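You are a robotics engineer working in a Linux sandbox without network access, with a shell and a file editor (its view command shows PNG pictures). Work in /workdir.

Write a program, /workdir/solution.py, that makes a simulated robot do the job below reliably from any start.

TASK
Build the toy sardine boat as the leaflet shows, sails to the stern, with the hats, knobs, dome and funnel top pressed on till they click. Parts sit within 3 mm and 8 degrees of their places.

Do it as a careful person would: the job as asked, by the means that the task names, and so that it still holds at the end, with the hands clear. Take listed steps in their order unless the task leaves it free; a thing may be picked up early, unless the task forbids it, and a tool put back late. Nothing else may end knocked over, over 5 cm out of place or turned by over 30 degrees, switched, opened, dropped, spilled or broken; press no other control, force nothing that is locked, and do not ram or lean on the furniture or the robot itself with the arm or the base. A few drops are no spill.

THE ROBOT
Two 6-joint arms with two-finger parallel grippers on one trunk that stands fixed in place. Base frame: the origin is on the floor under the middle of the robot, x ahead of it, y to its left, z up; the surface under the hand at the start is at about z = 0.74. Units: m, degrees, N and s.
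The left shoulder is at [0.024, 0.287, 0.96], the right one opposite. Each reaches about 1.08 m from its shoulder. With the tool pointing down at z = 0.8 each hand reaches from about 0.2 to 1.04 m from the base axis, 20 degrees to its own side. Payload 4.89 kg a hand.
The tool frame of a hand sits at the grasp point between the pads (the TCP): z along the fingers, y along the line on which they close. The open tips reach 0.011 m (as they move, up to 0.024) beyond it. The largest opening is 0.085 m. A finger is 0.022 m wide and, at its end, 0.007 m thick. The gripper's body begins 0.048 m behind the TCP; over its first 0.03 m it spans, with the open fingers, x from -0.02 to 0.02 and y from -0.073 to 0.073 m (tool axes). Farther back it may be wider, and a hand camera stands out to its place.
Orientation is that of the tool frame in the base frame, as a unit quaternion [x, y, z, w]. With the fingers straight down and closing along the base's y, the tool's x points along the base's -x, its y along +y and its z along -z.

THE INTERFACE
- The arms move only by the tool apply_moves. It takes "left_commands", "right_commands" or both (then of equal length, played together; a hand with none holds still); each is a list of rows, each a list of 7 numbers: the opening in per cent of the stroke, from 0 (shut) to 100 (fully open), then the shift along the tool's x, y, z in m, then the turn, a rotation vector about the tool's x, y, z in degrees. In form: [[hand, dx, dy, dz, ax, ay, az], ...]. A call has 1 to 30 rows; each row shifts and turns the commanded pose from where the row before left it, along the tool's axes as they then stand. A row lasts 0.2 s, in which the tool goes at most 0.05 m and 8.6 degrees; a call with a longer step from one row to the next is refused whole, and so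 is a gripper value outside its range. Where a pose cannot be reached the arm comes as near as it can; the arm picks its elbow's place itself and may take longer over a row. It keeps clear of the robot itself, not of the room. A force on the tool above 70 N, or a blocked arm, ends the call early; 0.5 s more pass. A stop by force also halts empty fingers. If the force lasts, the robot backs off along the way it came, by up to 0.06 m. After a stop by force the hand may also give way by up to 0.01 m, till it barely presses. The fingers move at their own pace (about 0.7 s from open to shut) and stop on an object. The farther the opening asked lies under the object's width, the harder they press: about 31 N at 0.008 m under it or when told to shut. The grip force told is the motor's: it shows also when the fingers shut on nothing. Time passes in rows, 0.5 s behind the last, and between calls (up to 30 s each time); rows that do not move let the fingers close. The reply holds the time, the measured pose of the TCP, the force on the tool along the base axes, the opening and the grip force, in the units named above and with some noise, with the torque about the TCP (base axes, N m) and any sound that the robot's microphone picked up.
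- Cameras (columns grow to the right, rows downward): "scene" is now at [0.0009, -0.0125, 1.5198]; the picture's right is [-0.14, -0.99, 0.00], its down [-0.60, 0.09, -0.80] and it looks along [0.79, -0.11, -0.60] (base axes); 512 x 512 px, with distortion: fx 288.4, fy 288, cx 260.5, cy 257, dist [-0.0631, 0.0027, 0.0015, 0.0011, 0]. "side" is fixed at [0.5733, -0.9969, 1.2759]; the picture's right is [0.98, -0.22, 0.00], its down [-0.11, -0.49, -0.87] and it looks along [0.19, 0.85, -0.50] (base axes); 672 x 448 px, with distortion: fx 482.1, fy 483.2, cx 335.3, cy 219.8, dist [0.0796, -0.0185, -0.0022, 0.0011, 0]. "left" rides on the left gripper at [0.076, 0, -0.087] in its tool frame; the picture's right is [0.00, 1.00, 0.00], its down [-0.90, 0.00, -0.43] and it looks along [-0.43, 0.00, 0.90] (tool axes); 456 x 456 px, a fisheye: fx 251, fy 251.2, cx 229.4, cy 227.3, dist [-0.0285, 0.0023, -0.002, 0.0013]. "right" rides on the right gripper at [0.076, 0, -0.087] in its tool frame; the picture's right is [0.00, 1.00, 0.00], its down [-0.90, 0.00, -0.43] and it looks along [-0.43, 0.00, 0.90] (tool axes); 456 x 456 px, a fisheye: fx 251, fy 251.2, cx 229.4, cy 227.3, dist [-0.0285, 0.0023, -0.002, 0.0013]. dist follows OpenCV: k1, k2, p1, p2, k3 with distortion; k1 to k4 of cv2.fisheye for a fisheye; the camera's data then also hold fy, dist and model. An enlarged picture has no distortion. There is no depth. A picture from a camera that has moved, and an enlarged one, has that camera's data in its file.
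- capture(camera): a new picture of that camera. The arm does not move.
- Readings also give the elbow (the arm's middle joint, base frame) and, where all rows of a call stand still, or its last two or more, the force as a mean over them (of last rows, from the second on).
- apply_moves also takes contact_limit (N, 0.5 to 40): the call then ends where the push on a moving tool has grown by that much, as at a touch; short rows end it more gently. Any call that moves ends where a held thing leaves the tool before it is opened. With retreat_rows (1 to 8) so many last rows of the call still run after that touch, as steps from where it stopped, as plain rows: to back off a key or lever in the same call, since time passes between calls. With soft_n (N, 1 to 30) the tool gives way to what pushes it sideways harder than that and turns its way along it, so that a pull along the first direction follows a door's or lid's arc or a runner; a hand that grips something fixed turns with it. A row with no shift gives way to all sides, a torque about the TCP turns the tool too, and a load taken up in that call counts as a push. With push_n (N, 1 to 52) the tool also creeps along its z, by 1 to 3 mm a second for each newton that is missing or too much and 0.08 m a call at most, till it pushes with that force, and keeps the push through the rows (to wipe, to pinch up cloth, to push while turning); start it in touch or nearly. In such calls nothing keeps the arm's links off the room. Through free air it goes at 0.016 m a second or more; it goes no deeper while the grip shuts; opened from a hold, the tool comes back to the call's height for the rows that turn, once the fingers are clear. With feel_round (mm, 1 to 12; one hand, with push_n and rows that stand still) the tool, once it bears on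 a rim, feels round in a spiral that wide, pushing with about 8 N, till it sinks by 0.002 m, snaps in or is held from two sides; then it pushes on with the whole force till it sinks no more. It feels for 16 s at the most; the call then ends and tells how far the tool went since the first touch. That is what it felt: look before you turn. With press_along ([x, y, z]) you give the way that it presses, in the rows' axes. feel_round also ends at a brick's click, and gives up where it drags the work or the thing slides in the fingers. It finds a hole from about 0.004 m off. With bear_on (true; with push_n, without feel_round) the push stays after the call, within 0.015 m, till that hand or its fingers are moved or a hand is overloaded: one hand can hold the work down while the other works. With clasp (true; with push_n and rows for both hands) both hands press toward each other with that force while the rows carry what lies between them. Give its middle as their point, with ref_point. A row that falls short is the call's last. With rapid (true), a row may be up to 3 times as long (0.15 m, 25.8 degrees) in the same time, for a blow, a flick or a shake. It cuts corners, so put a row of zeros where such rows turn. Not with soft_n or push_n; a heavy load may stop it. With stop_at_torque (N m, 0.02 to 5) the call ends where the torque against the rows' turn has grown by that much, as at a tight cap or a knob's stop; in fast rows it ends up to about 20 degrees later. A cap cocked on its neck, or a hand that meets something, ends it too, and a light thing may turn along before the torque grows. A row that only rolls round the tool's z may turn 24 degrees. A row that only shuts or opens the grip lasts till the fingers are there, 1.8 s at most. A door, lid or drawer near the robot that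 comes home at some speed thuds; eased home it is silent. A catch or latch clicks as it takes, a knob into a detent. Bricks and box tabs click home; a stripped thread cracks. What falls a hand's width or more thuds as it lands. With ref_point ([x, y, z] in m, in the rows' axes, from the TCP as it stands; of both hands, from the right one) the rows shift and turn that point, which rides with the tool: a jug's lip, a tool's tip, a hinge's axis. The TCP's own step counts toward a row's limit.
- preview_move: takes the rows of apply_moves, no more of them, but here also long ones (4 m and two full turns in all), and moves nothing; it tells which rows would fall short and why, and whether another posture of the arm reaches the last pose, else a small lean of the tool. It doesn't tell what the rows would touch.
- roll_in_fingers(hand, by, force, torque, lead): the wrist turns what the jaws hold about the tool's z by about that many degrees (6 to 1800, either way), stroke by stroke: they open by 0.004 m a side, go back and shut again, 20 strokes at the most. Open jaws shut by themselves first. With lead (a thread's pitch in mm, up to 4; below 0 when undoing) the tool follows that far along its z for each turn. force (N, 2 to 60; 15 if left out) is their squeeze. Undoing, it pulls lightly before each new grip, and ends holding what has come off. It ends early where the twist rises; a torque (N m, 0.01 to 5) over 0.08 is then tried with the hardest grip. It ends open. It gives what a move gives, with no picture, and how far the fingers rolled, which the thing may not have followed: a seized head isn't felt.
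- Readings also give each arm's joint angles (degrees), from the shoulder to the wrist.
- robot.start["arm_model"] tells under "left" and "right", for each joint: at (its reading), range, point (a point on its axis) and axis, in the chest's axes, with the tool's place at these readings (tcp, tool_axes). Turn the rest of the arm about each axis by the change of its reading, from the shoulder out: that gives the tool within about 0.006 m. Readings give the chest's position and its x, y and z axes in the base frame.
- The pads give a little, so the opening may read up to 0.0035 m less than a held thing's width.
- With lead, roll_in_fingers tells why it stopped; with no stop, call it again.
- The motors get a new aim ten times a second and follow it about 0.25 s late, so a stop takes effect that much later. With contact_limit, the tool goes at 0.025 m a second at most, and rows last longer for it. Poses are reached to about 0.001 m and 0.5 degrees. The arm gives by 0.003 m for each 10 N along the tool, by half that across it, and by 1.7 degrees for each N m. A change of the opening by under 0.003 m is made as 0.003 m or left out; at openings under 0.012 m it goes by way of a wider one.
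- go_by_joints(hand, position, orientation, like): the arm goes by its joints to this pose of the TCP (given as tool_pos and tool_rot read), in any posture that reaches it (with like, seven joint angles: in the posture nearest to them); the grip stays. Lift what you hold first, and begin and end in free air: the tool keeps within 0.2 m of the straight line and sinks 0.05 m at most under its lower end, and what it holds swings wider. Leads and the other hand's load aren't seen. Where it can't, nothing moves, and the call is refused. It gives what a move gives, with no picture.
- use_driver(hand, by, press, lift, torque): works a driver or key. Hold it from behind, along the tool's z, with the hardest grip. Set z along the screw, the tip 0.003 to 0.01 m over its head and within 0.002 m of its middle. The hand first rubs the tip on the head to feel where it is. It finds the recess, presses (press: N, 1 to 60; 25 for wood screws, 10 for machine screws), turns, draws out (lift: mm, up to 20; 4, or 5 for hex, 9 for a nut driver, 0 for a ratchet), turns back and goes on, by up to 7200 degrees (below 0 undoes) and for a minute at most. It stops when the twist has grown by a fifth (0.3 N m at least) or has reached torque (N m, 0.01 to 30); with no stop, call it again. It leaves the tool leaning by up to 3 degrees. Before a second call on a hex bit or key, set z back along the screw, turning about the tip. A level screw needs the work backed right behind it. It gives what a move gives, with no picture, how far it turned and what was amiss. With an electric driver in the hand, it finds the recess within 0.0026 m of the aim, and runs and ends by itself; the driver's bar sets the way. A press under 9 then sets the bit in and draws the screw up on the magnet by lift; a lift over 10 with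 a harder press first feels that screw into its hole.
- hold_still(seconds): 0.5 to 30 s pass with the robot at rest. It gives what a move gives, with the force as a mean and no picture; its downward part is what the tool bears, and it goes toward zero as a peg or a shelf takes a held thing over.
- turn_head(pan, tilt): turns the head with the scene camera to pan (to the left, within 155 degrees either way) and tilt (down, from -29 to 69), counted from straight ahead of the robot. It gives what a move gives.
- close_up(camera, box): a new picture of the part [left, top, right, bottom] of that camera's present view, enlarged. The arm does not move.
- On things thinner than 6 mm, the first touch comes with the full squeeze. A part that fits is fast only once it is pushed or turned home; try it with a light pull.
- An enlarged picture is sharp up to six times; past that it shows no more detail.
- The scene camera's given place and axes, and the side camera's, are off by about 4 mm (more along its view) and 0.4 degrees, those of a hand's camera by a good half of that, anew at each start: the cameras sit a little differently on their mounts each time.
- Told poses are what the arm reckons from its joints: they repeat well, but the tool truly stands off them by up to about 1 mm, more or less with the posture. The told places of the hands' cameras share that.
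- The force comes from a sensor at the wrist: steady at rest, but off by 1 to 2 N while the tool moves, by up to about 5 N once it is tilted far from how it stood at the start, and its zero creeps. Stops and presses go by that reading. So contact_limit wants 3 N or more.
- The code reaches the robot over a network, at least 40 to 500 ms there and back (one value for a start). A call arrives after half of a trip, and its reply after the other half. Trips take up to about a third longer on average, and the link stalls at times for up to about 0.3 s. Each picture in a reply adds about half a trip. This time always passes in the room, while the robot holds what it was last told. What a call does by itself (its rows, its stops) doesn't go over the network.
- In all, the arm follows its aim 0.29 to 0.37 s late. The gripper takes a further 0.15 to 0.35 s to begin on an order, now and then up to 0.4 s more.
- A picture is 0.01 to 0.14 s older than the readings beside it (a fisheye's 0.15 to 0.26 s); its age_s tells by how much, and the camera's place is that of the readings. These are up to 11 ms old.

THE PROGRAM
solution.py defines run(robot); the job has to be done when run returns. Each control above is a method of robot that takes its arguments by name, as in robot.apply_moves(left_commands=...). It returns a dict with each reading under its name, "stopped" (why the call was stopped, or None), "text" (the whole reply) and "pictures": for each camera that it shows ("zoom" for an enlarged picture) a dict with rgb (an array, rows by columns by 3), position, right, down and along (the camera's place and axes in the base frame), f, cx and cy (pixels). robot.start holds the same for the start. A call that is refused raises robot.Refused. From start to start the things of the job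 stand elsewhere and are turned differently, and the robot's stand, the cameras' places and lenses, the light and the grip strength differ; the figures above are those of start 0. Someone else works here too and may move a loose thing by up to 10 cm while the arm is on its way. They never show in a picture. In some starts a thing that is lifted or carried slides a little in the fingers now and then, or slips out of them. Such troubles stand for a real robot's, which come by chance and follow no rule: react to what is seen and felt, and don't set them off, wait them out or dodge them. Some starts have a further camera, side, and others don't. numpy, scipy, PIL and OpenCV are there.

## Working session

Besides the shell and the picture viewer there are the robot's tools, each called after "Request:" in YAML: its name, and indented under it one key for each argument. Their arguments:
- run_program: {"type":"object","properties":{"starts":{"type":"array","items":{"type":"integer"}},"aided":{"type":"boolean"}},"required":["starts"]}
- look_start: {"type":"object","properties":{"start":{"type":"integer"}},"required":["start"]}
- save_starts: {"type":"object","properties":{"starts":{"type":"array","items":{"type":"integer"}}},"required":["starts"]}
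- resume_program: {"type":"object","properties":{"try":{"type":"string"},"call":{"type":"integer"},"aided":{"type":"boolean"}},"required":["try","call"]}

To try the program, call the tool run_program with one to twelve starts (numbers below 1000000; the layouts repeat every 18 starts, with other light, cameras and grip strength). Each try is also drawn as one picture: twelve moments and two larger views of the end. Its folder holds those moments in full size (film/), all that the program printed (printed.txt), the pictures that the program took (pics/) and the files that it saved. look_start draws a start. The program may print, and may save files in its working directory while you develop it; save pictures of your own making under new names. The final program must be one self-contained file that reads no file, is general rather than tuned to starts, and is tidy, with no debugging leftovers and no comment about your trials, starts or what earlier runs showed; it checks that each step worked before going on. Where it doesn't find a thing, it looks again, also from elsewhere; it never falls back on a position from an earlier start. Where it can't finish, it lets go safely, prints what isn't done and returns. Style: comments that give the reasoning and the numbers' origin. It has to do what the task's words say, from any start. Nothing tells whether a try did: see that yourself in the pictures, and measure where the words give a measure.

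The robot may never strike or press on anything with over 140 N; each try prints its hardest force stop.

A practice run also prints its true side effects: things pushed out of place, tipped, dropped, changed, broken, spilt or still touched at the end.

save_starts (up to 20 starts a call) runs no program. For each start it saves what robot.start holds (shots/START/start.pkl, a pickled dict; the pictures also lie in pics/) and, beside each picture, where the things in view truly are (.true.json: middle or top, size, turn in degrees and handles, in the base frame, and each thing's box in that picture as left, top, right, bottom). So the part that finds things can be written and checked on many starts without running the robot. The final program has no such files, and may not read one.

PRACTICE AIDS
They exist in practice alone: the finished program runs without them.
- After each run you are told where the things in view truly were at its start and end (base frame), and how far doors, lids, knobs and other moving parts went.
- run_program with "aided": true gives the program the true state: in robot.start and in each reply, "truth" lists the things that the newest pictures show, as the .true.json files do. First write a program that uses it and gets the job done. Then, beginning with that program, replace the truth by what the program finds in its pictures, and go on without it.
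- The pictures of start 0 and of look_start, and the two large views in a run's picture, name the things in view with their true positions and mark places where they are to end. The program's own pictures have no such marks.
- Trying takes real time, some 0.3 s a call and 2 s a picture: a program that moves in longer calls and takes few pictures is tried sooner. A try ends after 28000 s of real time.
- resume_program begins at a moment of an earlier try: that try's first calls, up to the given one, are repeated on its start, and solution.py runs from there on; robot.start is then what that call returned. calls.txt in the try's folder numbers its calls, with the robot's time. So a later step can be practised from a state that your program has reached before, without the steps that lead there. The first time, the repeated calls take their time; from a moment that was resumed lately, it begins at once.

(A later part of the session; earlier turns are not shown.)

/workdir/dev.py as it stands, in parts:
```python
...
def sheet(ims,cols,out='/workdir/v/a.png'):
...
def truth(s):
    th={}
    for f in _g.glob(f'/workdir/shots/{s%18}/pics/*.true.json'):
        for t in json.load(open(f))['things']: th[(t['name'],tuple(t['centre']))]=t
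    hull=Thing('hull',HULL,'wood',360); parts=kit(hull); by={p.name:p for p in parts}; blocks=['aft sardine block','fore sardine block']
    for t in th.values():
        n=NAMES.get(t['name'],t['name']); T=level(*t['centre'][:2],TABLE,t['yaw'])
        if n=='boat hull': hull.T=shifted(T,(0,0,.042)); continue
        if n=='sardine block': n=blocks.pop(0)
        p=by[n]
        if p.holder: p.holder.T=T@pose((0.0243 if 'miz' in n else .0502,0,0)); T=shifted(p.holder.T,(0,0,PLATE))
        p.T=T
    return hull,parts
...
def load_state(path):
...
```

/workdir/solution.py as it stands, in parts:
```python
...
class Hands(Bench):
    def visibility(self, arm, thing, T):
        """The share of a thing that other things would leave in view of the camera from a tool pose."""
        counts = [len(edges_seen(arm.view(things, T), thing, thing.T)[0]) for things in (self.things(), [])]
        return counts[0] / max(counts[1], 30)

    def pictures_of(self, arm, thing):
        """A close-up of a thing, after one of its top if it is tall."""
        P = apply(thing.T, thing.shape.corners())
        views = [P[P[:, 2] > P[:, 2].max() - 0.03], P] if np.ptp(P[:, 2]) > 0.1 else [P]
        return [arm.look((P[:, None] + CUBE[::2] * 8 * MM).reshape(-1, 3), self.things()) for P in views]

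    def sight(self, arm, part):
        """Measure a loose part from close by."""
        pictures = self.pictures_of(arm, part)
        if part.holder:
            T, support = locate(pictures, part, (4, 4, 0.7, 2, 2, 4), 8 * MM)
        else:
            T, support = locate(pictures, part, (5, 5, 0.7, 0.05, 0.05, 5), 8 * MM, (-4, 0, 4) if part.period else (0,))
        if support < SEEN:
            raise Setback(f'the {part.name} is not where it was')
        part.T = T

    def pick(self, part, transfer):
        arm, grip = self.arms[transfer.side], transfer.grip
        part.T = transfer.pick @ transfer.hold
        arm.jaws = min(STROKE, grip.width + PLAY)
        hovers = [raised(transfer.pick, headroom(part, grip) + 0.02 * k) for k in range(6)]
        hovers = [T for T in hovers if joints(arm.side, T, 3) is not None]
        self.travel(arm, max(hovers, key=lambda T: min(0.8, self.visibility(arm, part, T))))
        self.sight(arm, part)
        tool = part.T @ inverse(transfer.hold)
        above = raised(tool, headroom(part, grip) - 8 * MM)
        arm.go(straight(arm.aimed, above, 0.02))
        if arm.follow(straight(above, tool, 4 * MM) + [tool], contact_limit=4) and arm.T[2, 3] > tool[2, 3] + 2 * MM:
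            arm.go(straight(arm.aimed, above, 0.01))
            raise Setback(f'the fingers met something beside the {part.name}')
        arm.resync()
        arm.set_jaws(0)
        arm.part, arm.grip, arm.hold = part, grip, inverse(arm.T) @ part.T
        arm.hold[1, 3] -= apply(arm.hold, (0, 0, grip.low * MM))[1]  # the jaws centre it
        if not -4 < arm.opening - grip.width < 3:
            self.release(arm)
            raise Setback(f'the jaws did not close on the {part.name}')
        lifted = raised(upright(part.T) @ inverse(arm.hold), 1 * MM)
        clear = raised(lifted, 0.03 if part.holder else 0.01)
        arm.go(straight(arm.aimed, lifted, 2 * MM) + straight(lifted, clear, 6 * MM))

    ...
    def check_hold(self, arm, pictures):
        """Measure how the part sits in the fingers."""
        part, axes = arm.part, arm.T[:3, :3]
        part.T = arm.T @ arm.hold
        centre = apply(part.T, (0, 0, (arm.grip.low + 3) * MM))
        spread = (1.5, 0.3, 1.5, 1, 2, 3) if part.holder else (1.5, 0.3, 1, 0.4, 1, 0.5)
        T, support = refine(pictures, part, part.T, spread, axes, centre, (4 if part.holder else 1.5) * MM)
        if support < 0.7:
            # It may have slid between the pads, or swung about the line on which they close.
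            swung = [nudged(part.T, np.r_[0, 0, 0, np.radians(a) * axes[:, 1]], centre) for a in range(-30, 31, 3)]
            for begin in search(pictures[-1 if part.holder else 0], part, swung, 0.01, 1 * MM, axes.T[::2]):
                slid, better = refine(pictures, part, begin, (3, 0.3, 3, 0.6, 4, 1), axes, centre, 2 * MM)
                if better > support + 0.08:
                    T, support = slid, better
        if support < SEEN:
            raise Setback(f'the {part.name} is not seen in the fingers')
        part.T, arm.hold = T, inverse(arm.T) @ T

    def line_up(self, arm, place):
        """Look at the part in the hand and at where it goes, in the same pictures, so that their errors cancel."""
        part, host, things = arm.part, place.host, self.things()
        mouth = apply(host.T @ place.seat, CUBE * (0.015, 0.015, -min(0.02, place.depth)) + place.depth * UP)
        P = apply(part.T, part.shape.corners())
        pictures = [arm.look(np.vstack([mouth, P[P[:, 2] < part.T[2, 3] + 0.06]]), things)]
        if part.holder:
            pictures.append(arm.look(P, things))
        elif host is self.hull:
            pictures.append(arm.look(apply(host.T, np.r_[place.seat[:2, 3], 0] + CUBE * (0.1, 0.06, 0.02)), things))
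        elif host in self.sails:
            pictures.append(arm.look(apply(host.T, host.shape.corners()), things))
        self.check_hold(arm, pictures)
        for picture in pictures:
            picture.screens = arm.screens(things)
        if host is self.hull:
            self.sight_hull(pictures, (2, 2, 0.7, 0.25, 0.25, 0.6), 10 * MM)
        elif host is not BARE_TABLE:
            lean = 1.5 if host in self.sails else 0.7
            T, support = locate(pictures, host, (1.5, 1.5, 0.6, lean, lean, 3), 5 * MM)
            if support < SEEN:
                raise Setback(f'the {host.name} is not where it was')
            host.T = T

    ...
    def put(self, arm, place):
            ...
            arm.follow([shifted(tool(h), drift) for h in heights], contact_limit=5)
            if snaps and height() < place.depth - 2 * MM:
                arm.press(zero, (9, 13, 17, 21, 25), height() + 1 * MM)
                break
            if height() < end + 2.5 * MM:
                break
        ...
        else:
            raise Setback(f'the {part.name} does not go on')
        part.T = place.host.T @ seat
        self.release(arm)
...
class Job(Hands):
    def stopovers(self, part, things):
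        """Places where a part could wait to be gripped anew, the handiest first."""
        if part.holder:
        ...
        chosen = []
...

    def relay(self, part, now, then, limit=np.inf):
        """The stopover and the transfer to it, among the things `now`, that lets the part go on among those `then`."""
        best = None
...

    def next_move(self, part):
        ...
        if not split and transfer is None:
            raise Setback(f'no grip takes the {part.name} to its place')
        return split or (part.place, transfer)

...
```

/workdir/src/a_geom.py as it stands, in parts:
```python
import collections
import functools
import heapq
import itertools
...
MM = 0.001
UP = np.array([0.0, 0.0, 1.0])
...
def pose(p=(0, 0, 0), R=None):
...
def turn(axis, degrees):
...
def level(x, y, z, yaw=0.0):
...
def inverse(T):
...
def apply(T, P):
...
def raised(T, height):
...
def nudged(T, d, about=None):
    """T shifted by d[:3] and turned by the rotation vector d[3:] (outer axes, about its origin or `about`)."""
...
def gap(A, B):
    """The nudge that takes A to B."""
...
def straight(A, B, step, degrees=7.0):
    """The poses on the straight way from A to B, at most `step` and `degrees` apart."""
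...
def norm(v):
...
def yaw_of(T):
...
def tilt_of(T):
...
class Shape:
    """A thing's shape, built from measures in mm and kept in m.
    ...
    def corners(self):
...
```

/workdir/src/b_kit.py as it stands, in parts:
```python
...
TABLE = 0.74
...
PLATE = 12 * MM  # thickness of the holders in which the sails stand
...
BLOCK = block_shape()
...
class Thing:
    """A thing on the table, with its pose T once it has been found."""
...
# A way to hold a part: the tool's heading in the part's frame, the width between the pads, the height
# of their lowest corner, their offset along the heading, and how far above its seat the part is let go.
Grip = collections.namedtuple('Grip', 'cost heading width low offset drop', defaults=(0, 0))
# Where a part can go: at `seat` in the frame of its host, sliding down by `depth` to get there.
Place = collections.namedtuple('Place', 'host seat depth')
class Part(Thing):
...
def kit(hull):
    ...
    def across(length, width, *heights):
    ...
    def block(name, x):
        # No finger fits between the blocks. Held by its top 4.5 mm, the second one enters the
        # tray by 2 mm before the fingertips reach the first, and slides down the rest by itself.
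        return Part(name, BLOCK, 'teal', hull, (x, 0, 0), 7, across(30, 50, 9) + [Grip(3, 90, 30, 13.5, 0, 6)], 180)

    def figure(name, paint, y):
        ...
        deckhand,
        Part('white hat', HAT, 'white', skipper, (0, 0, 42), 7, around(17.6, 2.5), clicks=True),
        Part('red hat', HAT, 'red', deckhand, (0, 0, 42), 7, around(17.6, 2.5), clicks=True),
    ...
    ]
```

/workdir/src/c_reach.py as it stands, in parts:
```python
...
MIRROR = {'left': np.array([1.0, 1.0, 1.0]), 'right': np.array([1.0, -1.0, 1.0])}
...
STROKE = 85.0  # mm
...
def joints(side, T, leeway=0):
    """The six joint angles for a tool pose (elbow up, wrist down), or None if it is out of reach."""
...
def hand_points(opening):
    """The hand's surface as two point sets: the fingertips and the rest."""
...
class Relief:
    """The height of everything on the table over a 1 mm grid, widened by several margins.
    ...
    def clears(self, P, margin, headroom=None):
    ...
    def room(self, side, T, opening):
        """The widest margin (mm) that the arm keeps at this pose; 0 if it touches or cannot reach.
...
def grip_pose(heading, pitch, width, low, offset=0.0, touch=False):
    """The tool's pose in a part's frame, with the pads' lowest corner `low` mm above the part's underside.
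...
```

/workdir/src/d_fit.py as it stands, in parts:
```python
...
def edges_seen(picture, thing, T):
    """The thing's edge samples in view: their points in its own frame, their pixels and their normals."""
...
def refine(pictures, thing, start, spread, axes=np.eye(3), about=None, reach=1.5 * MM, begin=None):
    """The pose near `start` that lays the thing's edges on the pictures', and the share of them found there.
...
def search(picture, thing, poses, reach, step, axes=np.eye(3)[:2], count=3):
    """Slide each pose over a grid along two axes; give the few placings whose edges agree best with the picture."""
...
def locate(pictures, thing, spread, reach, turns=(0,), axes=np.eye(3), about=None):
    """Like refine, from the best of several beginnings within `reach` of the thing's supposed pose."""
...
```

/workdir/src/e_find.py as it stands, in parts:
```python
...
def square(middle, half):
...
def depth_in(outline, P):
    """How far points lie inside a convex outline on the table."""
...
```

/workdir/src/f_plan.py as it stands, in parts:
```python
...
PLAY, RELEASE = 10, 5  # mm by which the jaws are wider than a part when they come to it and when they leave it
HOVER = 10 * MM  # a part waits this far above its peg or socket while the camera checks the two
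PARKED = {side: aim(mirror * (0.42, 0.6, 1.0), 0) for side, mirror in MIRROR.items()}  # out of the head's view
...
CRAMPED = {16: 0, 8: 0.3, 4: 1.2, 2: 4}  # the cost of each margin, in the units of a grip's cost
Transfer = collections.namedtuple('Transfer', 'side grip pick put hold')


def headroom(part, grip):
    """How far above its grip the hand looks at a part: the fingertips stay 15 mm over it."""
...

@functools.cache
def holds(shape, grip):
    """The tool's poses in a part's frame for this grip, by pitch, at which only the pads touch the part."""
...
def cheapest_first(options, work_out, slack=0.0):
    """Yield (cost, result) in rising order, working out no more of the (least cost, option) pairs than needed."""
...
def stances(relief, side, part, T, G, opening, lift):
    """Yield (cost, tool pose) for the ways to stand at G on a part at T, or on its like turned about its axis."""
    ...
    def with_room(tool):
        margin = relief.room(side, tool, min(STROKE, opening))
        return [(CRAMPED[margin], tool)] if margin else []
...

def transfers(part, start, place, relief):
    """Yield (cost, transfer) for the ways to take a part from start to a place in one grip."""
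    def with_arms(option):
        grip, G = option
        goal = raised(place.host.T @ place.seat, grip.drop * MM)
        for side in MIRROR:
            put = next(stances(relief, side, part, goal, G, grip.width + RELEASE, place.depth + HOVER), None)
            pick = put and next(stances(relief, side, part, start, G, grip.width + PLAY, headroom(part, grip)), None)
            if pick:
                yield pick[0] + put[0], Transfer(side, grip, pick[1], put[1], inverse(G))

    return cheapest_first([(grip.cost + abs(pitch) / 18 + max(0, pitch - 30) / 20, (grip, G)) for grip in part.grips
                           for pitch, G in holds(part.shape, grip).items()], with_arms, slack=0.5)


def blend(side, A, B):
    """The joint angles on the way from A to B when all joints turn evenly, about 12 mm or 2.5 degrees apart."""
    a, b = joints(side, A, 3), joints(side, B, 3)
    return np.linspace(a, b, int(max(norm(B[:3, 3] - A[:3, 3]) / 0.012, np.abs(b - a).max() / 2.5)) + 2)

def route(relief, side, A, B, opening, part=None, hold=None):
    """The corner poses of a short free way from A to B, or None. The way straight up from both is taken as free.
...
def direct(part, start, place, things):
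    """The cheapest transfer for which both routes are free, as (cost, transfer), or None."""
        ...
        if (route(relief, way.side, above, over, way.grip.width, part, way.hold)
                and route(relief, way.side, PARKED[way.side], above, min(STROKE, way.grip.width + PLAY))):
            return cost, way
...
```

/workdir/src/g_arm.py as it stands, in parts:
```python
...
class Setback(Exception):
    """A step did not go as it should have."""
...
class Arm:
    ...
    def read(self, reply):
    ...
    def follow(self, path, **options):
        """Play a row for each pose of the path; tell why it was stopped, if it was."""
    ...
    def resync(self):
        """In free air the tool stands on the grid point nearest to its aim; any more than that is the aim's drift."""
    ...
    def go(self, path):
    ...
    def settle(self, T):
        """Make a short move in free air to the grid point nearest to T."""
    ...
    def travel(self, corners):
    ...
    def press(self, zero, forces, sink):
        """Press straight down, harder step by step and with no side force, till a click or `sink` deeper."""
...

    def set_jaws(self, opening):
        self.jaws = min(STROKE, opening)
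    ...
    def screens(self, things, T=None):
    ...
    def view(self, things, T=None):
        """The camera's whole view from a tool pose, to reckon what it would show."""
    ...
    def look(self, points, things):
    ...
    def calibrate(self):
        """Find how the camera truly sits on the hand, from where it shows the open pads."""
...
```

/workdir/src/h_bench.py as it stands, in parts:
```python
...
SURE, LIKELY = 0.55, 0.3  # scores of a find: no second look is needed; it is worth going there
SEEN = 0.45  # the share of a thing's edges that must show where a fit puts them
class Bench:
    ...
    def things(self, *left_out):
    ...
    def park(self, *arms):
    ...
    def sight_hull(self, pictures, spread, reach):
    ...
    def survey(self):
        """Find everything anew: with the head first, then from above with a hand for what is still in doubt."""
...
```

```bash
cd /workdir && cat > t3.py <<'E'
exec(open('dev.py').read())
import copy
for s in (12,10):
    hull,parts=truth(s); by={p.name:p for p in parts}
    for name in ('aft sardine block',):
        part=by[name]; things=[hull]
        for p in parts[:parts.index(part)]: q=copy.copy(p); q.T=hull.T@p.place.seat; things.append(q)
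        rel=Relief(things)
        for grip in part.grips:
            if grip.heading!=90: continue
            for pitch,G in holds(part.shape,grip).items():
                for side in MIRROR:
                    for yaw in (0,180):
                        T=raised(hull.T@part.place.seat,grip.drop*MM)@level(0,0,0,yaw)@G
                        q=joints(side,raised(T,.017))
                        if q is None: continue
                        tips,rest=(apply(T,P) for P in hand_points(35))
                        bad=[]
                        for P,m,h in((tips,1,1),(rest,2,2)):
                            rel.clears(P,m); c=np.round((P[:,:2]-rel.CORNER)/MM).astype(int); d=P[:,2]-rel.maps[m][c[:,0],c[:,1]]-h*MM; k=d.argmin()
                            if d[k]<0: bad.append((round(d[k]*1e3),(apply(inverse(hull.T),P[k])*1e3).round(),(apply(inverse(T),P[k])*1e3).round()))
                        print(s,tuple(grip)[3:],pitch,side,q.round()[[2,5]],bad)
E
python3 t3.py
```

```text
12 (9, 0, 0) -25 right [  20. -161.] [(-23, array([-38., -11.,  55.]), array([  3., -50., -21.]))]
12 (9, 0, 0) 25 right [20. 19.] [(-23, array([-38., -11.,  55.]), array([ -3.,  50., -21.]))]
12 (9, 0, 0) -35 left [  26. -165.] [(-21, array([-38., -12.,  57.]), array([  8., -50., -21.]))]
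12 (9, 0, 0) -35 right [  36. -162.] [(-21, array([-38., -12.,  57.]), array([  8., -50., -21.]))]
12 (9, 0, 0) 35 left [26. 15.] [(-21, array([-38., -12.,  57.]), array([ -8.,  50., -21.]))]
12 (9, 0, 0) 35 right [36. 18.] [(-21, array([-38., -12.,  57.]), array([ -8.,  50., -21.]))]
12 (9, 0, 0) -45 left [  37. -167.] [(-22, array([-20., -29.,  34.]), array([-14., -32., -15.]))]
12 (9, 0, 0) -45 right [  44. -164.] [(-22, array([-20., -29.,  34.]), array([-14., -32., -15.]))]
12 (9, 0, 0) 45 left [37. 13.] [(-22, array([-20., -29.,  34.]), array([ 14.,  32., -15.]))]
12 (9, 0, 0) 45 right [44. 16.] [(-22, array([-20., -29.,  34.]), array([ 14.,  32., -15.]))]
12 (9, 0, 0) 55 left [41. 11.] [(-23, array([-20., -28.,  33.]), array([  8.,  32., -15.]))]
12 (9, 0, 0) 55 right [47. 14.] [(-23, array([-20., -28.,  33.]), array([  8.,  32., -15.]))]
12 (9, -14.0, 0) 25 right [28. 19.] [(-9, array([-20., -28.,  47.]), array([  3.,  32., -15.]))]
12 (9, -14.0, 0) -35 right [  30. -162.] [(-31, array([-38., -12.,  47.]), array([ -8., -50., -21.]))]
12 (9, -14.0, 0) 35 left [33. 15.] [(-8, array([-20., -27.,  48.]), array([ -3.,  32., -15.]))]
12 (9, -14.0, 0) 35 right [41. 18.] [(-8, array([-20., -27.,  48.]), array([ -3.,  32., -15.]))]
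12 (9, -14.0, 0) -45 left [  31. -167.] [(-32, array([-38., -12.,  46.]), array([ -3., -50., -21.]))]
12 (9, -14.0, 0) -45 right [  39. -164.] [(-32, array([-38., -12.,  46.]), array([ -3., -50., -21.]))]
12 (9, -14.0, 0) 45 left [42. 14.] [(-6, array([-20., -27.,  50.]), array([ -8.,  32., -15.]))]
12 (9, -14.0, 0) 45 right [48. 17.] [(-6, array([-20., -27.,  50.]), array([ -8.,  32., -15.]))]
12 (9, -14.0, 0) 55 left [46. 12.] [(-4, array([-20., -29.,  52.]), array([-14.,  32., -15.]))]
12 (9, -14.0, 0) 55 right [51. 14.] [(-4, array([-20., -29.,  52.]), array([-14.,  32., -15.]))]
12 (13.5, 0, 6) -25 right [  20. -161.] [(-12, array([-38., -11.,  66.]), array([  3., -50., -21.]))]
12 (13.5, 0, 6) 25 right [20. 19.] [(-12, array([-38., -11.,  66.]), array([ -3.,  50., -21.]))]
12 (13.5, 0, 6) -35 left [  26. -165.] [(-11, array([-38., -12.,  67.]), array([  8., -50., -21.]))]
12 (13.5, 0, 6) -35 right [  36. -162.] [(-11, array([-38., -12.,  67.]), array([  8., -50., -21.]))]
12 (13.5, 0, 6) 35 left [26. 15.] [(-11, array([-38., -12.,  67.]), array([ -8.,  50., -21.]))]
12 (13.5, 0, 6) 35 right [36. 18.] [(-11, array([-38., -12.,  67.]), array([ -8.,  50., -21.]))]
12 (13.5, 0, 6) -45 left [  37. -167.] [(-11, array([-20., -29.,  45.]), array([-14., -32., -15.]))]
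12 (13.5, 0, 6) -45 right [  44. -164.] [(-11, array([-20., -29.,  45.]), array([-14., -32., -15.]))]
12 (13.5, 0, 6) 45 left [37. 13.] [(-11, array([-20., -29.,  45.]), array([ 14.,  32., -15.]))]
12 (13.5, 0, 6) 45 right [44. 16.] [(-11, array([-20., -29.,  45.]), array([ 14.,  32., -15.]))]
12 (13.5, 0, 6) 55 left [41. 11.] [(-12, array([-20., -28.,  44.]), array([  8.,  32., -15.]))]
12 (13.5, 0, 6) 55 right [48. 14.] [(-12, array([-20., -28.,  44.]), array([  8.,  32., -15.]))]
10 (9, 0, 0) -25 left [  30. -161.] [(-23, array([-38., -11.,  55.]), array([  3., -50., -21.]))]
10 (9, 0, 0) -25 right [  37. -163.] [(-23, array([-38., -11.,  55.]), array([  3., -50., -21.]))]
10 (9, 0, 0) 25 left [30. 19.] [(-23, array([-38., -11.,  55.]), array([ -3.,  50., -21.]))]
10 (9, 0, 0) 25 right [37. 17.] [(-23, array([-38., -11.,  55.]), array([ -3.,  50., -21.]))]
10 (9, 0, 0) -35 left [  43. -162.] [(-21, array([-39., -12.,  57.]), array([  8., -50., -21.]))]
10 (9, 0, 0) -35 right [  48. -164.] [(-21, array([-39., -12.,  57.]), array([  8., -50., -21.]))]
10 (9, 0, 0) 35 left [43. 18.] [(-21, array([-39., -12.,  57.]), array([ -8.,  50., -21.]))]
10 (9, 0, 0) 35 right [48. 16.] [(-21, array([-39., -12.,  57.]), array([ -8.,  50., -21.]))]
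10 (9, 0, 0) -45 left [  50. -164.] [(-22, array([-23., -29.,  34.]), array([-14., -34., -15.]))]
10 (9, 0, 0) -45 right [  54. -165.] [(-22, array([-23., -29.,  34.]), array([-14., -34., -15.]))]
10 (9, 0, 0) 45 left [50. 16.] [(-22, array([-23., -29.,  34.]), array([ 14.,  34., -15.]))]
10 (9, 0, 0) 45 right [54. 15.] [(-22, array([-23., -29.,  34.]), array([ 14.,  34., -15.]))]
10 (9, 0, 0) 55 left [53. 14.] [(-23, array([-20., -28.,  33.]), array([  8.,  32., -15.]))]
10 (9, 0, 0) 55 right [57. 13.] [(-23, array([-20., -28.,  33.]), array([  8.,  32., -15.]))]
10 (9, -14.0, 0) 15 right [26. 18.] [(-22, array([-33.,  -8.,  56.]), array([-14.,  44., -19.]))]
10 (9, -14.0, 0) -25 left [  23. -161.] [(-30, array([-39., -12.,  48.]), array([-14., -50., -21.]))]
10 (9, -14.0, 0) -25 right [  31. -163.] [(-30, array([-39., -12.,  48.]), array([-14., -50., -21.]))]
10 (9, -14.0, 0) 25 left [36. 19.] [(-9, array([-20., -28.,  47.]), array([  3.,  32., -15.]))]
10 (9, -14.0, 0) 25 right [42. 17.] [(-9, array([-20., -28.,  47.]), array([  3.,  32., -15.]))]
10 (9, -14.0, 0) -35 left [  38. -162.] [(-31, array([-39., -12.,  47.]), array([ -8., -50., -21.]))]
10 (9, -14.0, 0) -35 right [  44. -164.] [(-31, array([-39., -12.,  47.]), array([ -8., -50., -21.]))]
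10 (9, -14.0, 0) 35 left [47. 18.] [(-8, array([-20., -27.,  48.]), array([ -3.,  32., -15.]))]
10 (9, -14.0, 0) 35 right [52. 17.] [(-8, array([-20., -27.,  48.]), array([ -3.,  32., -15.]))]
10 (9, -14.0, 0) -45 left [  45. -164.] [(-32, array([-39., -12.,  46.]), array([ -3., -50., -21.]))]
10 (9, -14.0, 0) -45 right [  50. -165.] [(-32, array([-39., -12.,  46.]), array([ -3., -50., -21.]))]
10 (9, -14.0, 0) 45 left [54. 17.] [(-6, array([-20., -27.,  50.]), array([ -8.,  32., -15.]))]
10 (9, -14.0, 0) 45 right [58. 15.] [(-6, array([-20., -27.,  50.]), array([ -8.,  32., -15.]))]
10 (9, -14.0, 0) 55 left [56. 14.] [(-4, array([-23., -29.,  52.]), array([-14.,  34., -15.]))]
10 (9, -14.0, 0) 55 right [61. 13.] [(-4, array([-23., -29.,  52.]), array([-14.,  34., -15.]))]
10 (13.5, 0, 6) -25 left [  30. -161.] [(-12, array([-38., -11.,  66.]), array([  3., -50., -21.]))]
10 (13.5, 0, 6) -25 right [  37. -163.] [(-12, array([-38., -11.,  66.]), array([  3., -50., -21.]))]
10 (13.5, 0, 6) 25 left [30. 19.] [(-12, array([-38., -11.,  66.]), array([ -3.,  50., -21.]))]
10 (13.5, 0, 6) 25 right [37. 17.] [(-12, array([-38., -11.,  66.]), array([ -3.,  50., -21.]))]
10 (13.5, 0, 6) -35 left [  43. -162.] [(-11, array([-39., -12.,  67.]), array([  8., -50., -21.]))]
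10 (13.5, 0, 6) -35 right [  48. -164.] [(-11, array([-39., -12.,  67.]), array([  8., -50., -21.]))]
10 (13.5, 0, 6) 35 left [43. 18.] [(-11, array([-39., -12.,  67.]), array([ -8.,  50., -21.]))]
10 (13.5, 0, 6) 35 right [48. 16.] [(-11, array([-39., -12.,  67.]), array([ -8.,  50., -21.]))]
10 (13.5, 0, 6) -45 left [  50. -164.] [(-11, array([-23., -29.,  45.]), array([-14., -34., -15.]))]
10 (13.5, 0, 6) -45 right [  54. -165.] [(-11, array([-23., -29.,  45.]), array([-14., -34., -15.]))]
10 (13.5, 0, 6) 45 left [50. 16.] [(-11, array([-23., -29.,  45.]), array([ 14.,  34., -15.]))]
10 (13.5, 0, 6) 45 right [54. 15.] [(-11, array([-23., -29.,  45.]), array([ 14.,  34., -15.]))]
10 (13.5, 0, 6) 55 left [53. 14.] [(-12, array([-20., -28.,  44.]), array([  8.,  32., -15.]))]
10 (13.5, 0, 6) 55 right [57. 13.] [(-12, array([-20., -28.,  44.]), array([  8.,  32., -15.]))]
```

```bash
cd /workdir && cp -r src src_old17 && python3 - <<'E'
s=open('src/b_kit.py').read()
s=s.replace("""# of their lowest corner, their offset along the heading, and how far above its seat the part is let go.
Grip = collections.namedtuple('Grip', 'cost heading width low offset drop', defaults=(0, 0))""",
"""# of their lowest corner, their offset along the heading, and by how much the part is tilted when let go.
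Grip = collections.namedtuple('Grip', 'cost heading width low offset tilt', defaults=(0, 0))""")
s=s.replace("""        # No finger fits between the blocks. Held by its top 4.5 mm, the second one enters the
        # tray by 2 mm before the fingertips reach the first, and slides down the rest by itself.
        return Part(name, BLOCK, 'teal', hull, (x, 0, 0), 7, across(30, 50, 9) + [Grip(3, 90, 30, 13.5, 0, 6)], 180)
""","""        # The fingers have room only at a block's ends, so the hand can hardly lean to reach farther.
        # But a block still fits its shallow cell when tilted by 11 degrees, which gains 45 mm of reach.
        tilted = [Grip(abs(tilt) / 3, 0, 50, 10, 0, tilt) for tilt in (-11, -6, 6, 11)]
        return Part(name, BLOCK, 'teal', hull, (x, 0, 0), 7, across(30, 50, 9.5) + tilted, 180)
""")
open('src/b_kit.py','w').write(s)

s=open('src/f_plan.py').read()
s=s.replace("""Transfer = collections.namedtuple('Transfer', 'side grip pick put hold')
""","""# The arm, its grip, its poses at both ends, the part's pose in the tool frame, and how far the jaws turn the part.
Transfer = collections.namedtuple('Transfer', 'side grip pick put hold twist')
""")
s=s.replace("""@functools.cache
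def holds(""","""def gape(grip, twist):
    \"\"\"The opening with which the jaws come to a part; about 0.6 mm more for each degree that it lies askew.\"\"\"
    return min(STROKE, grip.width + PLAY + 0.6 * abs(twist))


def landing(place, grip):
    \"\"\"The part's pose in its host's frame when it is let go; a tilted one stands on an edge.\"\"\"
    return place.seat @ pose(grip.width / 2 * MM * abs(np.sin(np.radians(grip.tilt))) * UP, turn('x', grip.tilt))


@functools.cache
def holds(""")
a=s.index("def transfers("); b=s.index("def blend(")
s=s[:a]+'''def transfers(part, start, place, relief):
    """Yield (cost, transfer) for the ways to take a part from start to a place in one grip."""
    def with_arms(option):
        grip, G, twist = option
        begin, goal = start @ level(0, 0, 0, twist), place.host.T @ landing(place, grip)
        for side in MIRROR:
            put = next(stances(relief, side, part, goal, G, grip.width + RELEASE, place.depth + HOVER), None)
            pick = put and next(stances(relief, side, part, begin, G, gape(grip, twist), headroom(part, grip)), None)
            if pick:
                yield pick[0] + put[0], Transfer(side, grip, pick[1], put[1], inverse(G), twist)

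    # A box that no grip reaches squarely is gripped askew; the jaws turn it as they shut.
    twists = (0, -15, 15) if part.period == 180 and not place.depth else (0,)
    return cheapest_first([(grip.cost + abs(pitch) / 18 + max(0, pitch - 30) / 20 + abs(twist) / 3, (grip, G, twist))
                           for grip in part.grips for pitch, G in holds(part.shape, grip).items() for twist in twists],
                          with_arms, slack=0.5)


'''+s[b:]
s=s.replace("above, min(STROKE, way.grip.width + PLAY))):","above, gape(way.grip, way.twist))):")
s=s.replace("margin = relief.room(side, tool, min(STROKE, opening))","margin = relief.room(side, tool, opening)")
open('src/f_plan.py','w').write(s)
s=open('src/a_geom.py').read()
s=s.replace("import collections\n","import collections\nimport copy\n")
open('src/a_geom.py','w').write(s)
E
cat > src/i_job.py <<'E'


# ---------------------------------------------------------------------------
# Handling a part
# ---------------------------------------------------------------------------

BARE_TABLE = Thing('table', Shape(), None)
BARE_TABLE.T = np.eye(4)
CUBE = np.array(list(itertools.product((-1, 1), (-1, 1), (0, 1))))
CLEAR = 0.7  # with this share of its edges found, a fit needs no second opinion


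def upright(T):
    return level(*T[:3, 3], yaw_of(T))


class Hands(Bench):
    def visibility(self, arm, thing, T):
        """The share of a thing that other things would leave in view of the camera from a tool pose."""
        counts = [len(edges_seen(arm.view(things, T), thing, thing.T)[0]) for things in (self.things(), [])]
        return counts[0] / max(counts[1], 30)

    def pictures_of(self, arm, thing):
        """A close-up of a thing, after one of its top if it is tall."""
        P = apply(thing.T, thing.shape.corners())
        views = [P[P[:, 2] > P[:, 2].max() - 0.03], P] if np.ptp(P[:, 2]) > 0.1 else [P]
        return [arm.look((P[:, None] + CUBE[::2] * 8 * MM).reshape(-1, 3), self.things()) for P in views]

    def sight(self, arm, part):
        """Measure a loose part from close by."""
        pictures = self.pictures_of(arm, part)
        if part.holder:
            T, support = locate(pictures, part, (4, 4, 0.7, 2, 2, 4), 8 * MM)
        else:
            T, support = locate(pictures, part, (5, 5, 0.7, 0.05, 0.05, 5), 8 * MM, (-4, 0, 4) if part.period else (0,))
        if support < SURE:
            raise Setback(f'the {part.name} is not where it was')
        part.T = T

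    def pick(self, part, transfer):
        arm, grip, twist = self.arms[transfer.side], transfer.grip, level(0, 0, 0, transfer.twist)
        part.T = transfer.pick @ transfer.hold @ inverse(twist)
        arm.jaws = gape(grip, transfer.twist)
        hovers = [raised(transfer.pick, headroom(part, grip) + 0.02 * k) for k in range(6)]
        hovers = [T for T in hovers if joints(arm.side, T, 3) is not None]
        self.travel(arm, max(hovers, key=lambda T: min(0.8, self.visibility(arm, part, T))))
        self.sight(arm, part)
        tool = part.T @ twist @ inverse(transfer.hold)
        above = raised(tool, headroom(part, grip) - 8 * MM)
        arm.go(straight(arm.aimed, above, 0.02))
        if arm.follow(straight(above, tool, 4 * MM) + [tool], contact_limit=4) and arm.T[2, 3] > tool[2, 3] + 2 * MM:
            arm.go(straight(arm.aimed, above, 0.01))
            raise Setback(f'the fingers met something beside the {part.name}')
        arm.resync()
        arm.set_jaws(0)
        part.T = part.T @ twist
        arm.part, arm.grip, arm.hold = part, grip, inverse(arm.T) @ part.T
        arm.hold[1, 3] -= apply(arm.hold, (0, 0, grip.low * MM))[1]  # the jaws centre it
        if not -3 < arm.opening - grip.width < 2:
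            self.release(arm)
            raise Setback(f'the jaws did not close on the {part.name}')
        lifted = raised(upright(part.T) @ inverse(arm.hold), 1 * MM)
        clear = raised(lifted, 0.03 if part.holder else 0.01)
        arm.go(straight(arm.aimed, lifted, 2 * MM) + straight(lifted, clear, 6 * MM))

    def release(self, arm):
        part, arm.part = arm.part, None
        arm.set_jaws(max(arm.opening, arm.grip.width) + RELEASE)
        arm.resync()
        arm.go(straight(arm.aimed, raised(arm.aimed, headroom(part, arm.grip) - 5 * MM), 0.01))

    def check_hold(self, arm, pictures):
        """Measure how the part sits in the fingers; tell whether it was seen there."""
        part, axes = arm.part, arm.T[:3, :3]
        part.T = arm.T @ arm.hold
        centre = apply(part.T, (0, 0, (arm.grip.low + 3) * MM))
        spread = (1.5, 0.3, 1.5, 1, 2, 3) if part.holder else (1.5, 0.3, 1, 0.4, 1, 0.5)
        T, support = refine(pictures, part, part.T, spread, axes, centre, (4 if part.holder else 1.5) * MM)
        if support < CLEAR:
            # It may have slid between the pads, or swung about the line on which they close.
            swung = [nudged(part.T, np.r_[0, 0, 0, np.radians(a) * axes[:, 1]], centre) for a in range(-30, 31, 3)]
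            for begin in search(pictures[-1 if part.holder else 0], part, swung, 0.01, 1 * MM, axes.T[::2]):
                slid, better = refine(pictures, part, begin, (3, 0.3, 3, 0.6, 4, 1), axes, centre, 2 * MM)
                if better > support + 0.08:
                    T, support = slid, better
        if support > SEEN:
            part.T, arm.hold = T, inverse(arm.T) @ T
        return support > SEEN

    def line_up(self, arm, place):
        """Look at the part in the hand and at where it goes, in the same pictures, so that their errors cancel."""
        part, host, things = arm.part, place.host, self.things()
        mouth = apply(host.T @ place.seat, CUBE * (0.015, 0.015, -min(0.02, place.depth)) + place.depth * UP)
        P = apply(part.T, part.shape.corners())
        pictures = [arm.look(np.vstack([mouth, P[P[:, 2] < part.T[2, 3] + 0.06]]), things)]
        if part.holder:
            pictures.append(arm.look(P, things))
        elif host is self.hull:
            pictures.append(arm.look(apply(host.T, np.r_[place.seat[:2, 3], 0] + CUBE * (0.1, 0.06, 0.02)), things))
        elif host in self.sails:
            pictures.append(arm.look(apply(host.T, host.shape.corners()), things))
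        if not self.check_hold(arm, pictures) and host is not BARE_TABLE:
            raise Setback(f'the {part.name} is not seen in the fingers')
        for picture in pictures:
            picture.screens = arm.screens(things)
        if host is self.hull:
            self.sight_hull(pictures, (2, 2, 0.7, 0.25, 0.25, 0.6), 10 * MM)
        elif host is not BARE_TABLE:
            lean = 1.5 if host in self.sails else 0.7
            T, support = locate(pictures, host, (1.5, 1.5, 0.6, lean, lean, 3), 5 * MM)
            if support < SEEN:
                raise Setback(f'the {host.name} is not where it was')
            host.T = T

    def approach(self, arm, place):
        """The tool's pose over a place, with the part as it is held and turned as suits the arm best; or None."""
        part, grip, relief = arm.part, arm.grip, Relief(self.things(arm.part))
        goal, lift = place.host.T @ landing(place, grip), place.depth + HOVER
        for _, tool in stances(relief, arm.side, part, goal, inverse(arm.hold), grip.width + RELEASE, lift):
            if route(relief, arm.side, arm.aimed, raised(tool, lift), arm.opening, part, arm.hold):
                return raised(tool, lift)
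        return None

    def bring(self, arm, place):
        """Carry the part over its place and line it up; give the pose, in the host's frame, at which to let it go."""
        for _ in range(3):
            over = self.approach(arm, place)
            if over is None:
                break
            self.travel(arm, over)
            spot = landing(place, arm.grip)
            spot = spot @ level(0, 0, 0, yaw_of(inverse(place.host.T @ spot) @ over @ arm.hold))
            self.line_up(arm, place)
            # A small correction leaves the planned margins as they are; a large one has to be planned anew.
            change = gap(over, place.host.T @ raised(spot, place.depth + HOVER) @ inverse(arm.hold))
            if norm(change[:3]) < 6 * MM and norm(change[3:]) < np.radians(4):
                return spot
        raise Setback(f'the {arm.part.name}, as it is held, cannot be brought to its place')

    def lower(self, arm, place, spot, home):
        """Slide the part down its pegs or into its socket; tell whether it came within `home` of its seat."""
        goal, depth = place.host.T @ spot @ inverse(arm.hold), place.depth
        arm.settle(raised(goal, depth + 3 * MM))
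        zero = arm.force

        def height():
            return arm.T[2, 3] - goal[2, 3]

        for _ in range(4):
            # Slowly through the mouth, where it may catch, and faster from there on.
            slow = np.arange(height() - 1 * MM, max(-1 * MM, depth - 4 * MM), -1.25 * MM)
            fast = np.arange(min(depth - 4 * MM, height() - 1 * MM), -1 * MM, -3 * MM)
            arm.follow([raised(arm.aimed, h - height()) for h in (*slow, *fast, -1 * MM, -1 * MM)], contact_limit=5)
            if height() < home:
                break
            # Pegs and sockets are chamfered: leant on lightly, a part that has caught shows the way in.
            caught = height()
            arm.press(zero, (5, 7, 8, 8, 8), 2.5 * MM)
            if height() > caught - 1.5 * MM:
                arm.feel_round()
            if height() > caught - 1.5 * MM or height() < home:
                break
        return height() < home, height(), zero

    def put(self, arm, place):
        part = arm.part
        snaps = part.clicks and place is part.place
        for _ in range(3):
            spot = self.bring(arm, place)
            arm.clicked = False
            # A cap is in once it has sunk by 3 mm; it is pressed the rest of the way.
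            done, height, zero = self.lower(arm, place, spot, place.depth - 3 * MM if snaps else 2 * MM)
            if done or place.host is BARE_TABLE:
                break
            arm.go(straight(arm.aimed, raised(arm.aimed, place.depth + HOVER - height), 5 * MM))
        else:
            raise Setback(f'the {part.name} does not go on')
        if snaps:
            arm.press(zero, (9, 13, 17, 21, 25), height + 1 * MM)
        part.T = place.host.T @ place.seat @ level(0, 0, 0, yaw_of(inverse(landing(place, arm.grip)) @ spot))
        part.placed = place is part.place
        if part.holder and not part.placed:
            other = next(sail for sail in self.sails if sail.holder is place.host)
            part.holder, other.holder = other.holder, part.holder
        self.release(arm)
        if part.placed:
            self.make_sure(arm, part)

    def make_sure(self, arm, part):
        """See that a part sits on its seat, and press it home if it stands proud or has not clicked."""
        seat = part.T
        for last in (False, False, True):
            if part.clicks and arm.clicked:
                return
            T, support = locate(self.pictures_of(arm, part), part, (0.7, 0.7, 2, 2, 2, 3), 4 * MM)
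            # One view tells the height to about 1 mm and the tilt to about 1.5 degrees.
            if not part.clicks and support > SEEN and abs(T[2, 3] - seat[2, 3]) < 2.5 * MM and tilt_of(T) < 5:
                return
            if last or support < LIKELY:
                break
            self.press_on_top(arm, part, (12, 20, 27, 34, 41, 48, 52, 52) if part.clicks else (6, 9))
        part.placed = False
        raise Setback(f'the {part.name} is not home')

    def press_on_top(self, arm, part, forces):
        """Press a part down with the shut fingertips: held between the pads, it would slide at about 20 N."""
        top = part.shape.corners()[:, 2].max() / MM
        relief = Relief(self.things(part))
        ways = cheapest_first([(abs(pitch) / 10, grip_pose(heading, pitch, 0, top, touch=True))
                               for pitch in PITCHES for heading in ((0, 90) if part.period else (0,))],
                              lambda G: itertools.islice(stances(relief, arm.side, part, part.T, G, 12, 0.015), 1))
        for _, tool in itertools.islice(ways, 1):
            arm.jaws = 0
            self.travel(arm, raised(tool, 0.015))
            arm.settle(raised(tool, 9 * MM))
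            zero = arm.force
            arm.follow(straight(arm.aimed, raised(arm.aimed, -12 * MM), 1.5 * MM), contact_limit=4)
            arm.press(zero, forces, 8 * MM)
            arm.go(straight(arm.aimed, raised(tool, 0.015), 5 * MM))
            arm.set_jaws(arm.grip.width + PLAY)


# ---------------------------------------------------------------------------
# Building the boat
# ---------------------------------------------------------------------------

AWKWARD = 6.5  # above this cost, a transfer is worth splitting into two easy ones
PATIENCE = 6  # setbacks with one part before giving up


class Job(Hands):
    def stopovers(self, part, things):
        """Places where a part could wait to be gripped anew, the handiest first."""
        if part.holder:
            taken = [sail.holder for sail in self.sails if sail is not part and not sail.placed]
            return [Place(sail.holder, level(0, 0, PLATE, yaw), 20 * MM) for sail in self.sails for yaw in (0, 180)
                    if sail.holder not in taken and sail.holder.T is not None]
        goal = self.hull.T @ part.place.seat if part.place.host is self.hull else self.hull.T
        spots = np.stack(np.meshgrid(np.arange(0.5, 0.85, 0.02), np.arange(-0.7, 0.7, 0.02)), axis=-1).reshape(-1, 2)
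        spots = spots[depth_in(self.top, spots) > 0.035]
        feet = np.vstack([apply(thing.T, thing.shape.edges[::4, :3])[:, :2] for thing in things])
        free = np.array([norm(feet - spot).min() for spot in spots]) - norm(part.shape.corners()[:, :2]).max()
        # Room for the fingers counts most; then nearness to both shoulders and to the part's place.
        cost = -np.minimum(free, 0.05) * 10 + spots[:, 0] + 0.5 * np.abs(spots[:, 1] - goal[1, 3] / 2)
        chosen = []
        for spot in spots[free > 0.02][np.argsort(cost[free > 0.02])]:
            if len(chosen) < 5 and all(norm(spot - other) > 0.08 for other in chosen):
                chosen.append(spot)
        return [Place(BARE_TABLE, level(x, y, TABLE, yaw), 0) for x, y in chosen for yaw in range(0, part.period or 1, 30)]

    def relay(self, part, place, now, then, limit=np.inf):
        """The stopover and the transfer to it, among the things `now`, that lets the part go on among those `then`."""
        best = None
        for stop in self.stopovers(part, now):
            first = direct(part, part.T, stop, now)
            onward = first and first[0] < limit and direct(part, stop.host.T @ stop.seat, place, then)
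            if onward and onward[0] < limit:
                best, limit = (stop, first[1]), max(first[0], onward[0]) - 0.5
                if limit < 3:
                    break
        return best

    def carry(self, part, place, transfer):
        self.pick(part, transfer)
        self.put(self.arms[transfer.side], place)

    def fetch_early(self):
        """Go through the build in thought, and bring nearer what the growing boat would put out of reach."""
        aboard = {}
        for part in self.parts:
            place = part.place._replace(host=aboard.get(part.place.host, part.place.host))
            then = [aboard.get(thing, thing) for thing in self.things(part)]
            if not (part.placed or part.T is None or direct(part, part.T, place, then)
                    or self.relay(part, place, then, then)):
                move = self.relay(part, place, self.things(part), then)
                if move:
                    self.carry(part, *move)
            aboard[part] = copy.copy(part)
            aboard[part].T = place.host.T @ place.seat

    def advance(self, part):
        """Take a part to its place, or to a stopover on the way there."""
        if part.T is None:
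            raise Setback(f'the {part.name} is not to be seen')
        things = self.things(part)
        cost, transfer = direct(part, part.T, part.place, things) or (np.inf, None)
        split = cost > AWKWARD and self.relay(part, part.place, things, things, cost - 1)
        if not split and transfer is None:
            raise Setback(f'no grip takes the {part.name} to its place')
        self.carry(part, *(split or (part.place, transfer)))

    def empty_hands(self):
        """After a setback, set down what is still held, so that it can be taken anew."""
        for arm in self.arms.values():
            if arm.part:
                arm.follow([arm.aimed] * 4)  # empty jaws need this long to shut
            if arm.part and arm.opening < 2:
                arm.part.T, arm.part = None, None
            if arm.part:
                stops = self.stopovers(arm.part, self.things(arm.part))
                stop = next((stop for stop in stops if self.approach(arm, stop) is not None), None)
                if stop is None:
                    raise Setback(f'there is nowhere to set the {arm.part.name} down')
                self.put(arm, stop)

    def build(self):
        setbacks, in_doubt = collections.Counter(), True
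        self.calibrate()
        for part in self.parts:
            while not part.placed and setbacks[part] < PATIENCE:
                try:
                    if in_doubt:
                        self.empty_hands()
                        self.survey()
                        self.fetch_early()
                        in_doubt = False
                    self.advance(part)
                except Setback as setback:
                    print(f'Setback: {setback}.')
                    setbacks[part] += 1
                    in_doubt = True
            if not part.placed:
                break
        self.empty_hands()
        self.park(*self.arms.values())


def run(robot):
    Job(robot).build()
E
python3 - <<'E'
s=open('/workdir/src/g_arm.py').read()
s=s.replace('''    def set_jaws(self, opening):''','''    def feel_round(self):
        """Let the robot feel for a hole within 3 mm, pressing straight down."""
        self.follow([self.aimed], push_n=9, feel_round=3, press_along=(-UP @ self.aimed[:3, :3]).tolist())
        self.aimed = self.T

    def set_jaws(self, opening):''')
open('/workdir/src/g_arm.py','w').write(s)
E
cat > feas2.py <<'E'
exec(open('dev.py').read())
import os
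t=time.time()
for s in map(int,sys.argv[1:]):
    if os.path.exists(f'v/lay{s}.pkl'): b=load_state(f'v/lay{s}.pkl')
    else:
        hull,parts=truth(s); D={t.name:t.T for t in [hull,*parts,*(p.holder for p in parts if p.holder)]}; D['top']=square((.9,hull.T[1,3]),(.27,.6)); pickle.dump(D,open(f'/tmp/s{s}.pkl','wb')); b=load_state(f'/tmp/s{s}.pkl')
    out=[]
    def carry(p,place,x):
        p.T=place.host.T@place.seat; p.placed=place is p.place; pitch=np.degrees(np.arccos(-inverse(x.hold)[2,2]))
        if not p.placed or x.grip.tilt or pitch>40: out.append(f'{p.name[:7]}:{x.side[0]}{pitch:.0f}'+(f't{x.grip.tilt}' if x.grip.tilt else '')+(f'w{x.twist}' if x.twist else '')+('' if p.placed else f'>{p.T[0,3]:.2f},{p.T[1,3]:.2f}'))
    b.carry=carry
    b.fetch_early(); out.append(f'|{time.time()-t:.0f}|')
    for p in b.parts:
        try:
            if p.T is None: p.T=p.place.host.T@p.place.seat; p.placed=True; continue
            for k in range(3):
                if not p.placed: b.advance(p)
            if not p.placed: out.append('LOOP')
        except Setback: out.append(p.name.upper()); p.T=p.place.host.T@p.place.seat; p.placed=True
    print(s,*out,round(time.time()-t),flush=True); t=time.time()
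E
(python3 feas2.py 0 2 4 6 8 10 12 14 16 > /tmp/f1 2>&1 & python3 feas2.py 1 3 5 7 9 11 13 15 17 > /tmp/f2 2>&1; wait); sort -n /tmp/f1 /tmp/f2
```

```text
0 |12| funnel:l45 WHITE HAT 22
1 |10| red lam:l15>0.68,-0.10 deckhan:r45 20
2 |39| AFT SARDINE BLOCK 63
3 |37| AFT SARDINE BLOCK deckhan:l45 62
4 |11| deckhan:r0>0.68,0.04 22
5 |38| aft sar:r0>0.68,0.02 aft sar:r25t6 red hat:r0>0.68,0.02 78
6 |10| red hat:l45 20
7 |12| aft sar:r0>0.68,-0.04 fore sa:r0>0.68,-0.04 skipper:r45 main sa:r35>0.97,-0.15 main sa:l55 26
8 |10| white h:r0>0.68,0.06 22
9 |9| aft sar:r0>0.68,0.04 fore sa:r0>0.68,0.02 18
10 |9| aft sar:r25t6 deckhan:r25>0.68,0.06 18
11 |9| fore sa:r0>0.68,0.10 deckhan:r55 main sa:l45 22
12 |13| aft sar:r35t11 fore sa:r25t11 deckhan:r0>0.68,0.06 56
13 |8| deckhan:r0>0.68,0.10 16
14 |8| 16
15 |8| 16
16 |7| deckhan:l45 15
17 |29| aft sar:l35>0.68,0.00 main sa:r0>0.89,-0.32 main sa:r45 60
```

```bash
cd /workdir && cat > t3.py <<'E'
exec(open('dev.py').read())
def top(b,out,name):
    im=np.full((700,1500,3),235,np.uint8)
    f=lambda P:np.c_[750-(P[:,1]-b.hull.T[1,3])*1000,(1.25-P[:,0])*1000].astype(np.int32)
    cv2.polylines(im,[f(b.top)],True,(0,0,0))
    for t in b.things():
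        for c,_,_ in t.shape.solids: cv2.polylines(im,[cv2.convexHull(f(apply(t.T,c)))],True,(255,0,0) if t.name==name else (0,0,200))
        cv2.putText(im,t.name[:9],tuple(f(t.T[None,:3,3])[0]+(10,0)),0,.4,(0,90,0))
    return im[100:660,100:1400]
ims=[]
for s,name in ((0,'white hat'),(2,'aft sardine block'),(3,'aft sardine block')):
    b=load_state(f'v/lay{s}.pkl'); part=b.by[name]; print(s,part.T[:2,3],yaw_of(part.T),b.hull.T[:2,3]); ims.append(top(b,0,name))
    rel=Relief(b.things(part))
    for grip in part.grips:
        for pitch,G in holds(part.shape,grip).items():
            for tw in ((0,-15,15,-25,25) if part.period else (0,)):
              for side in MIRROR:
                r=next(stances(rel,side,part,part.T@level(0,0,0,tw),G,gape(grip,tw),headroom(part,grip)),None)
                if r and not grip.tilt: print('  ',tuple(grip),pitch,tw,side,round(r[0],1), route(rel,side,PARKED[side],raised(r[1],headroom(part,grip)),gape(grip,tw)) is not None)
sheet(ims,1)
E
python3 t3.py
```

```text
0 [ 1.02 -0.25] -0.35753874819502635 [ 0.86 -0.11]
2 [ 0.97 -0.09] 96.55796072257762 [0.91 0.23]
3 [ 0.99 -0.27] 168.26463183085386 [0.89 0.03]
```

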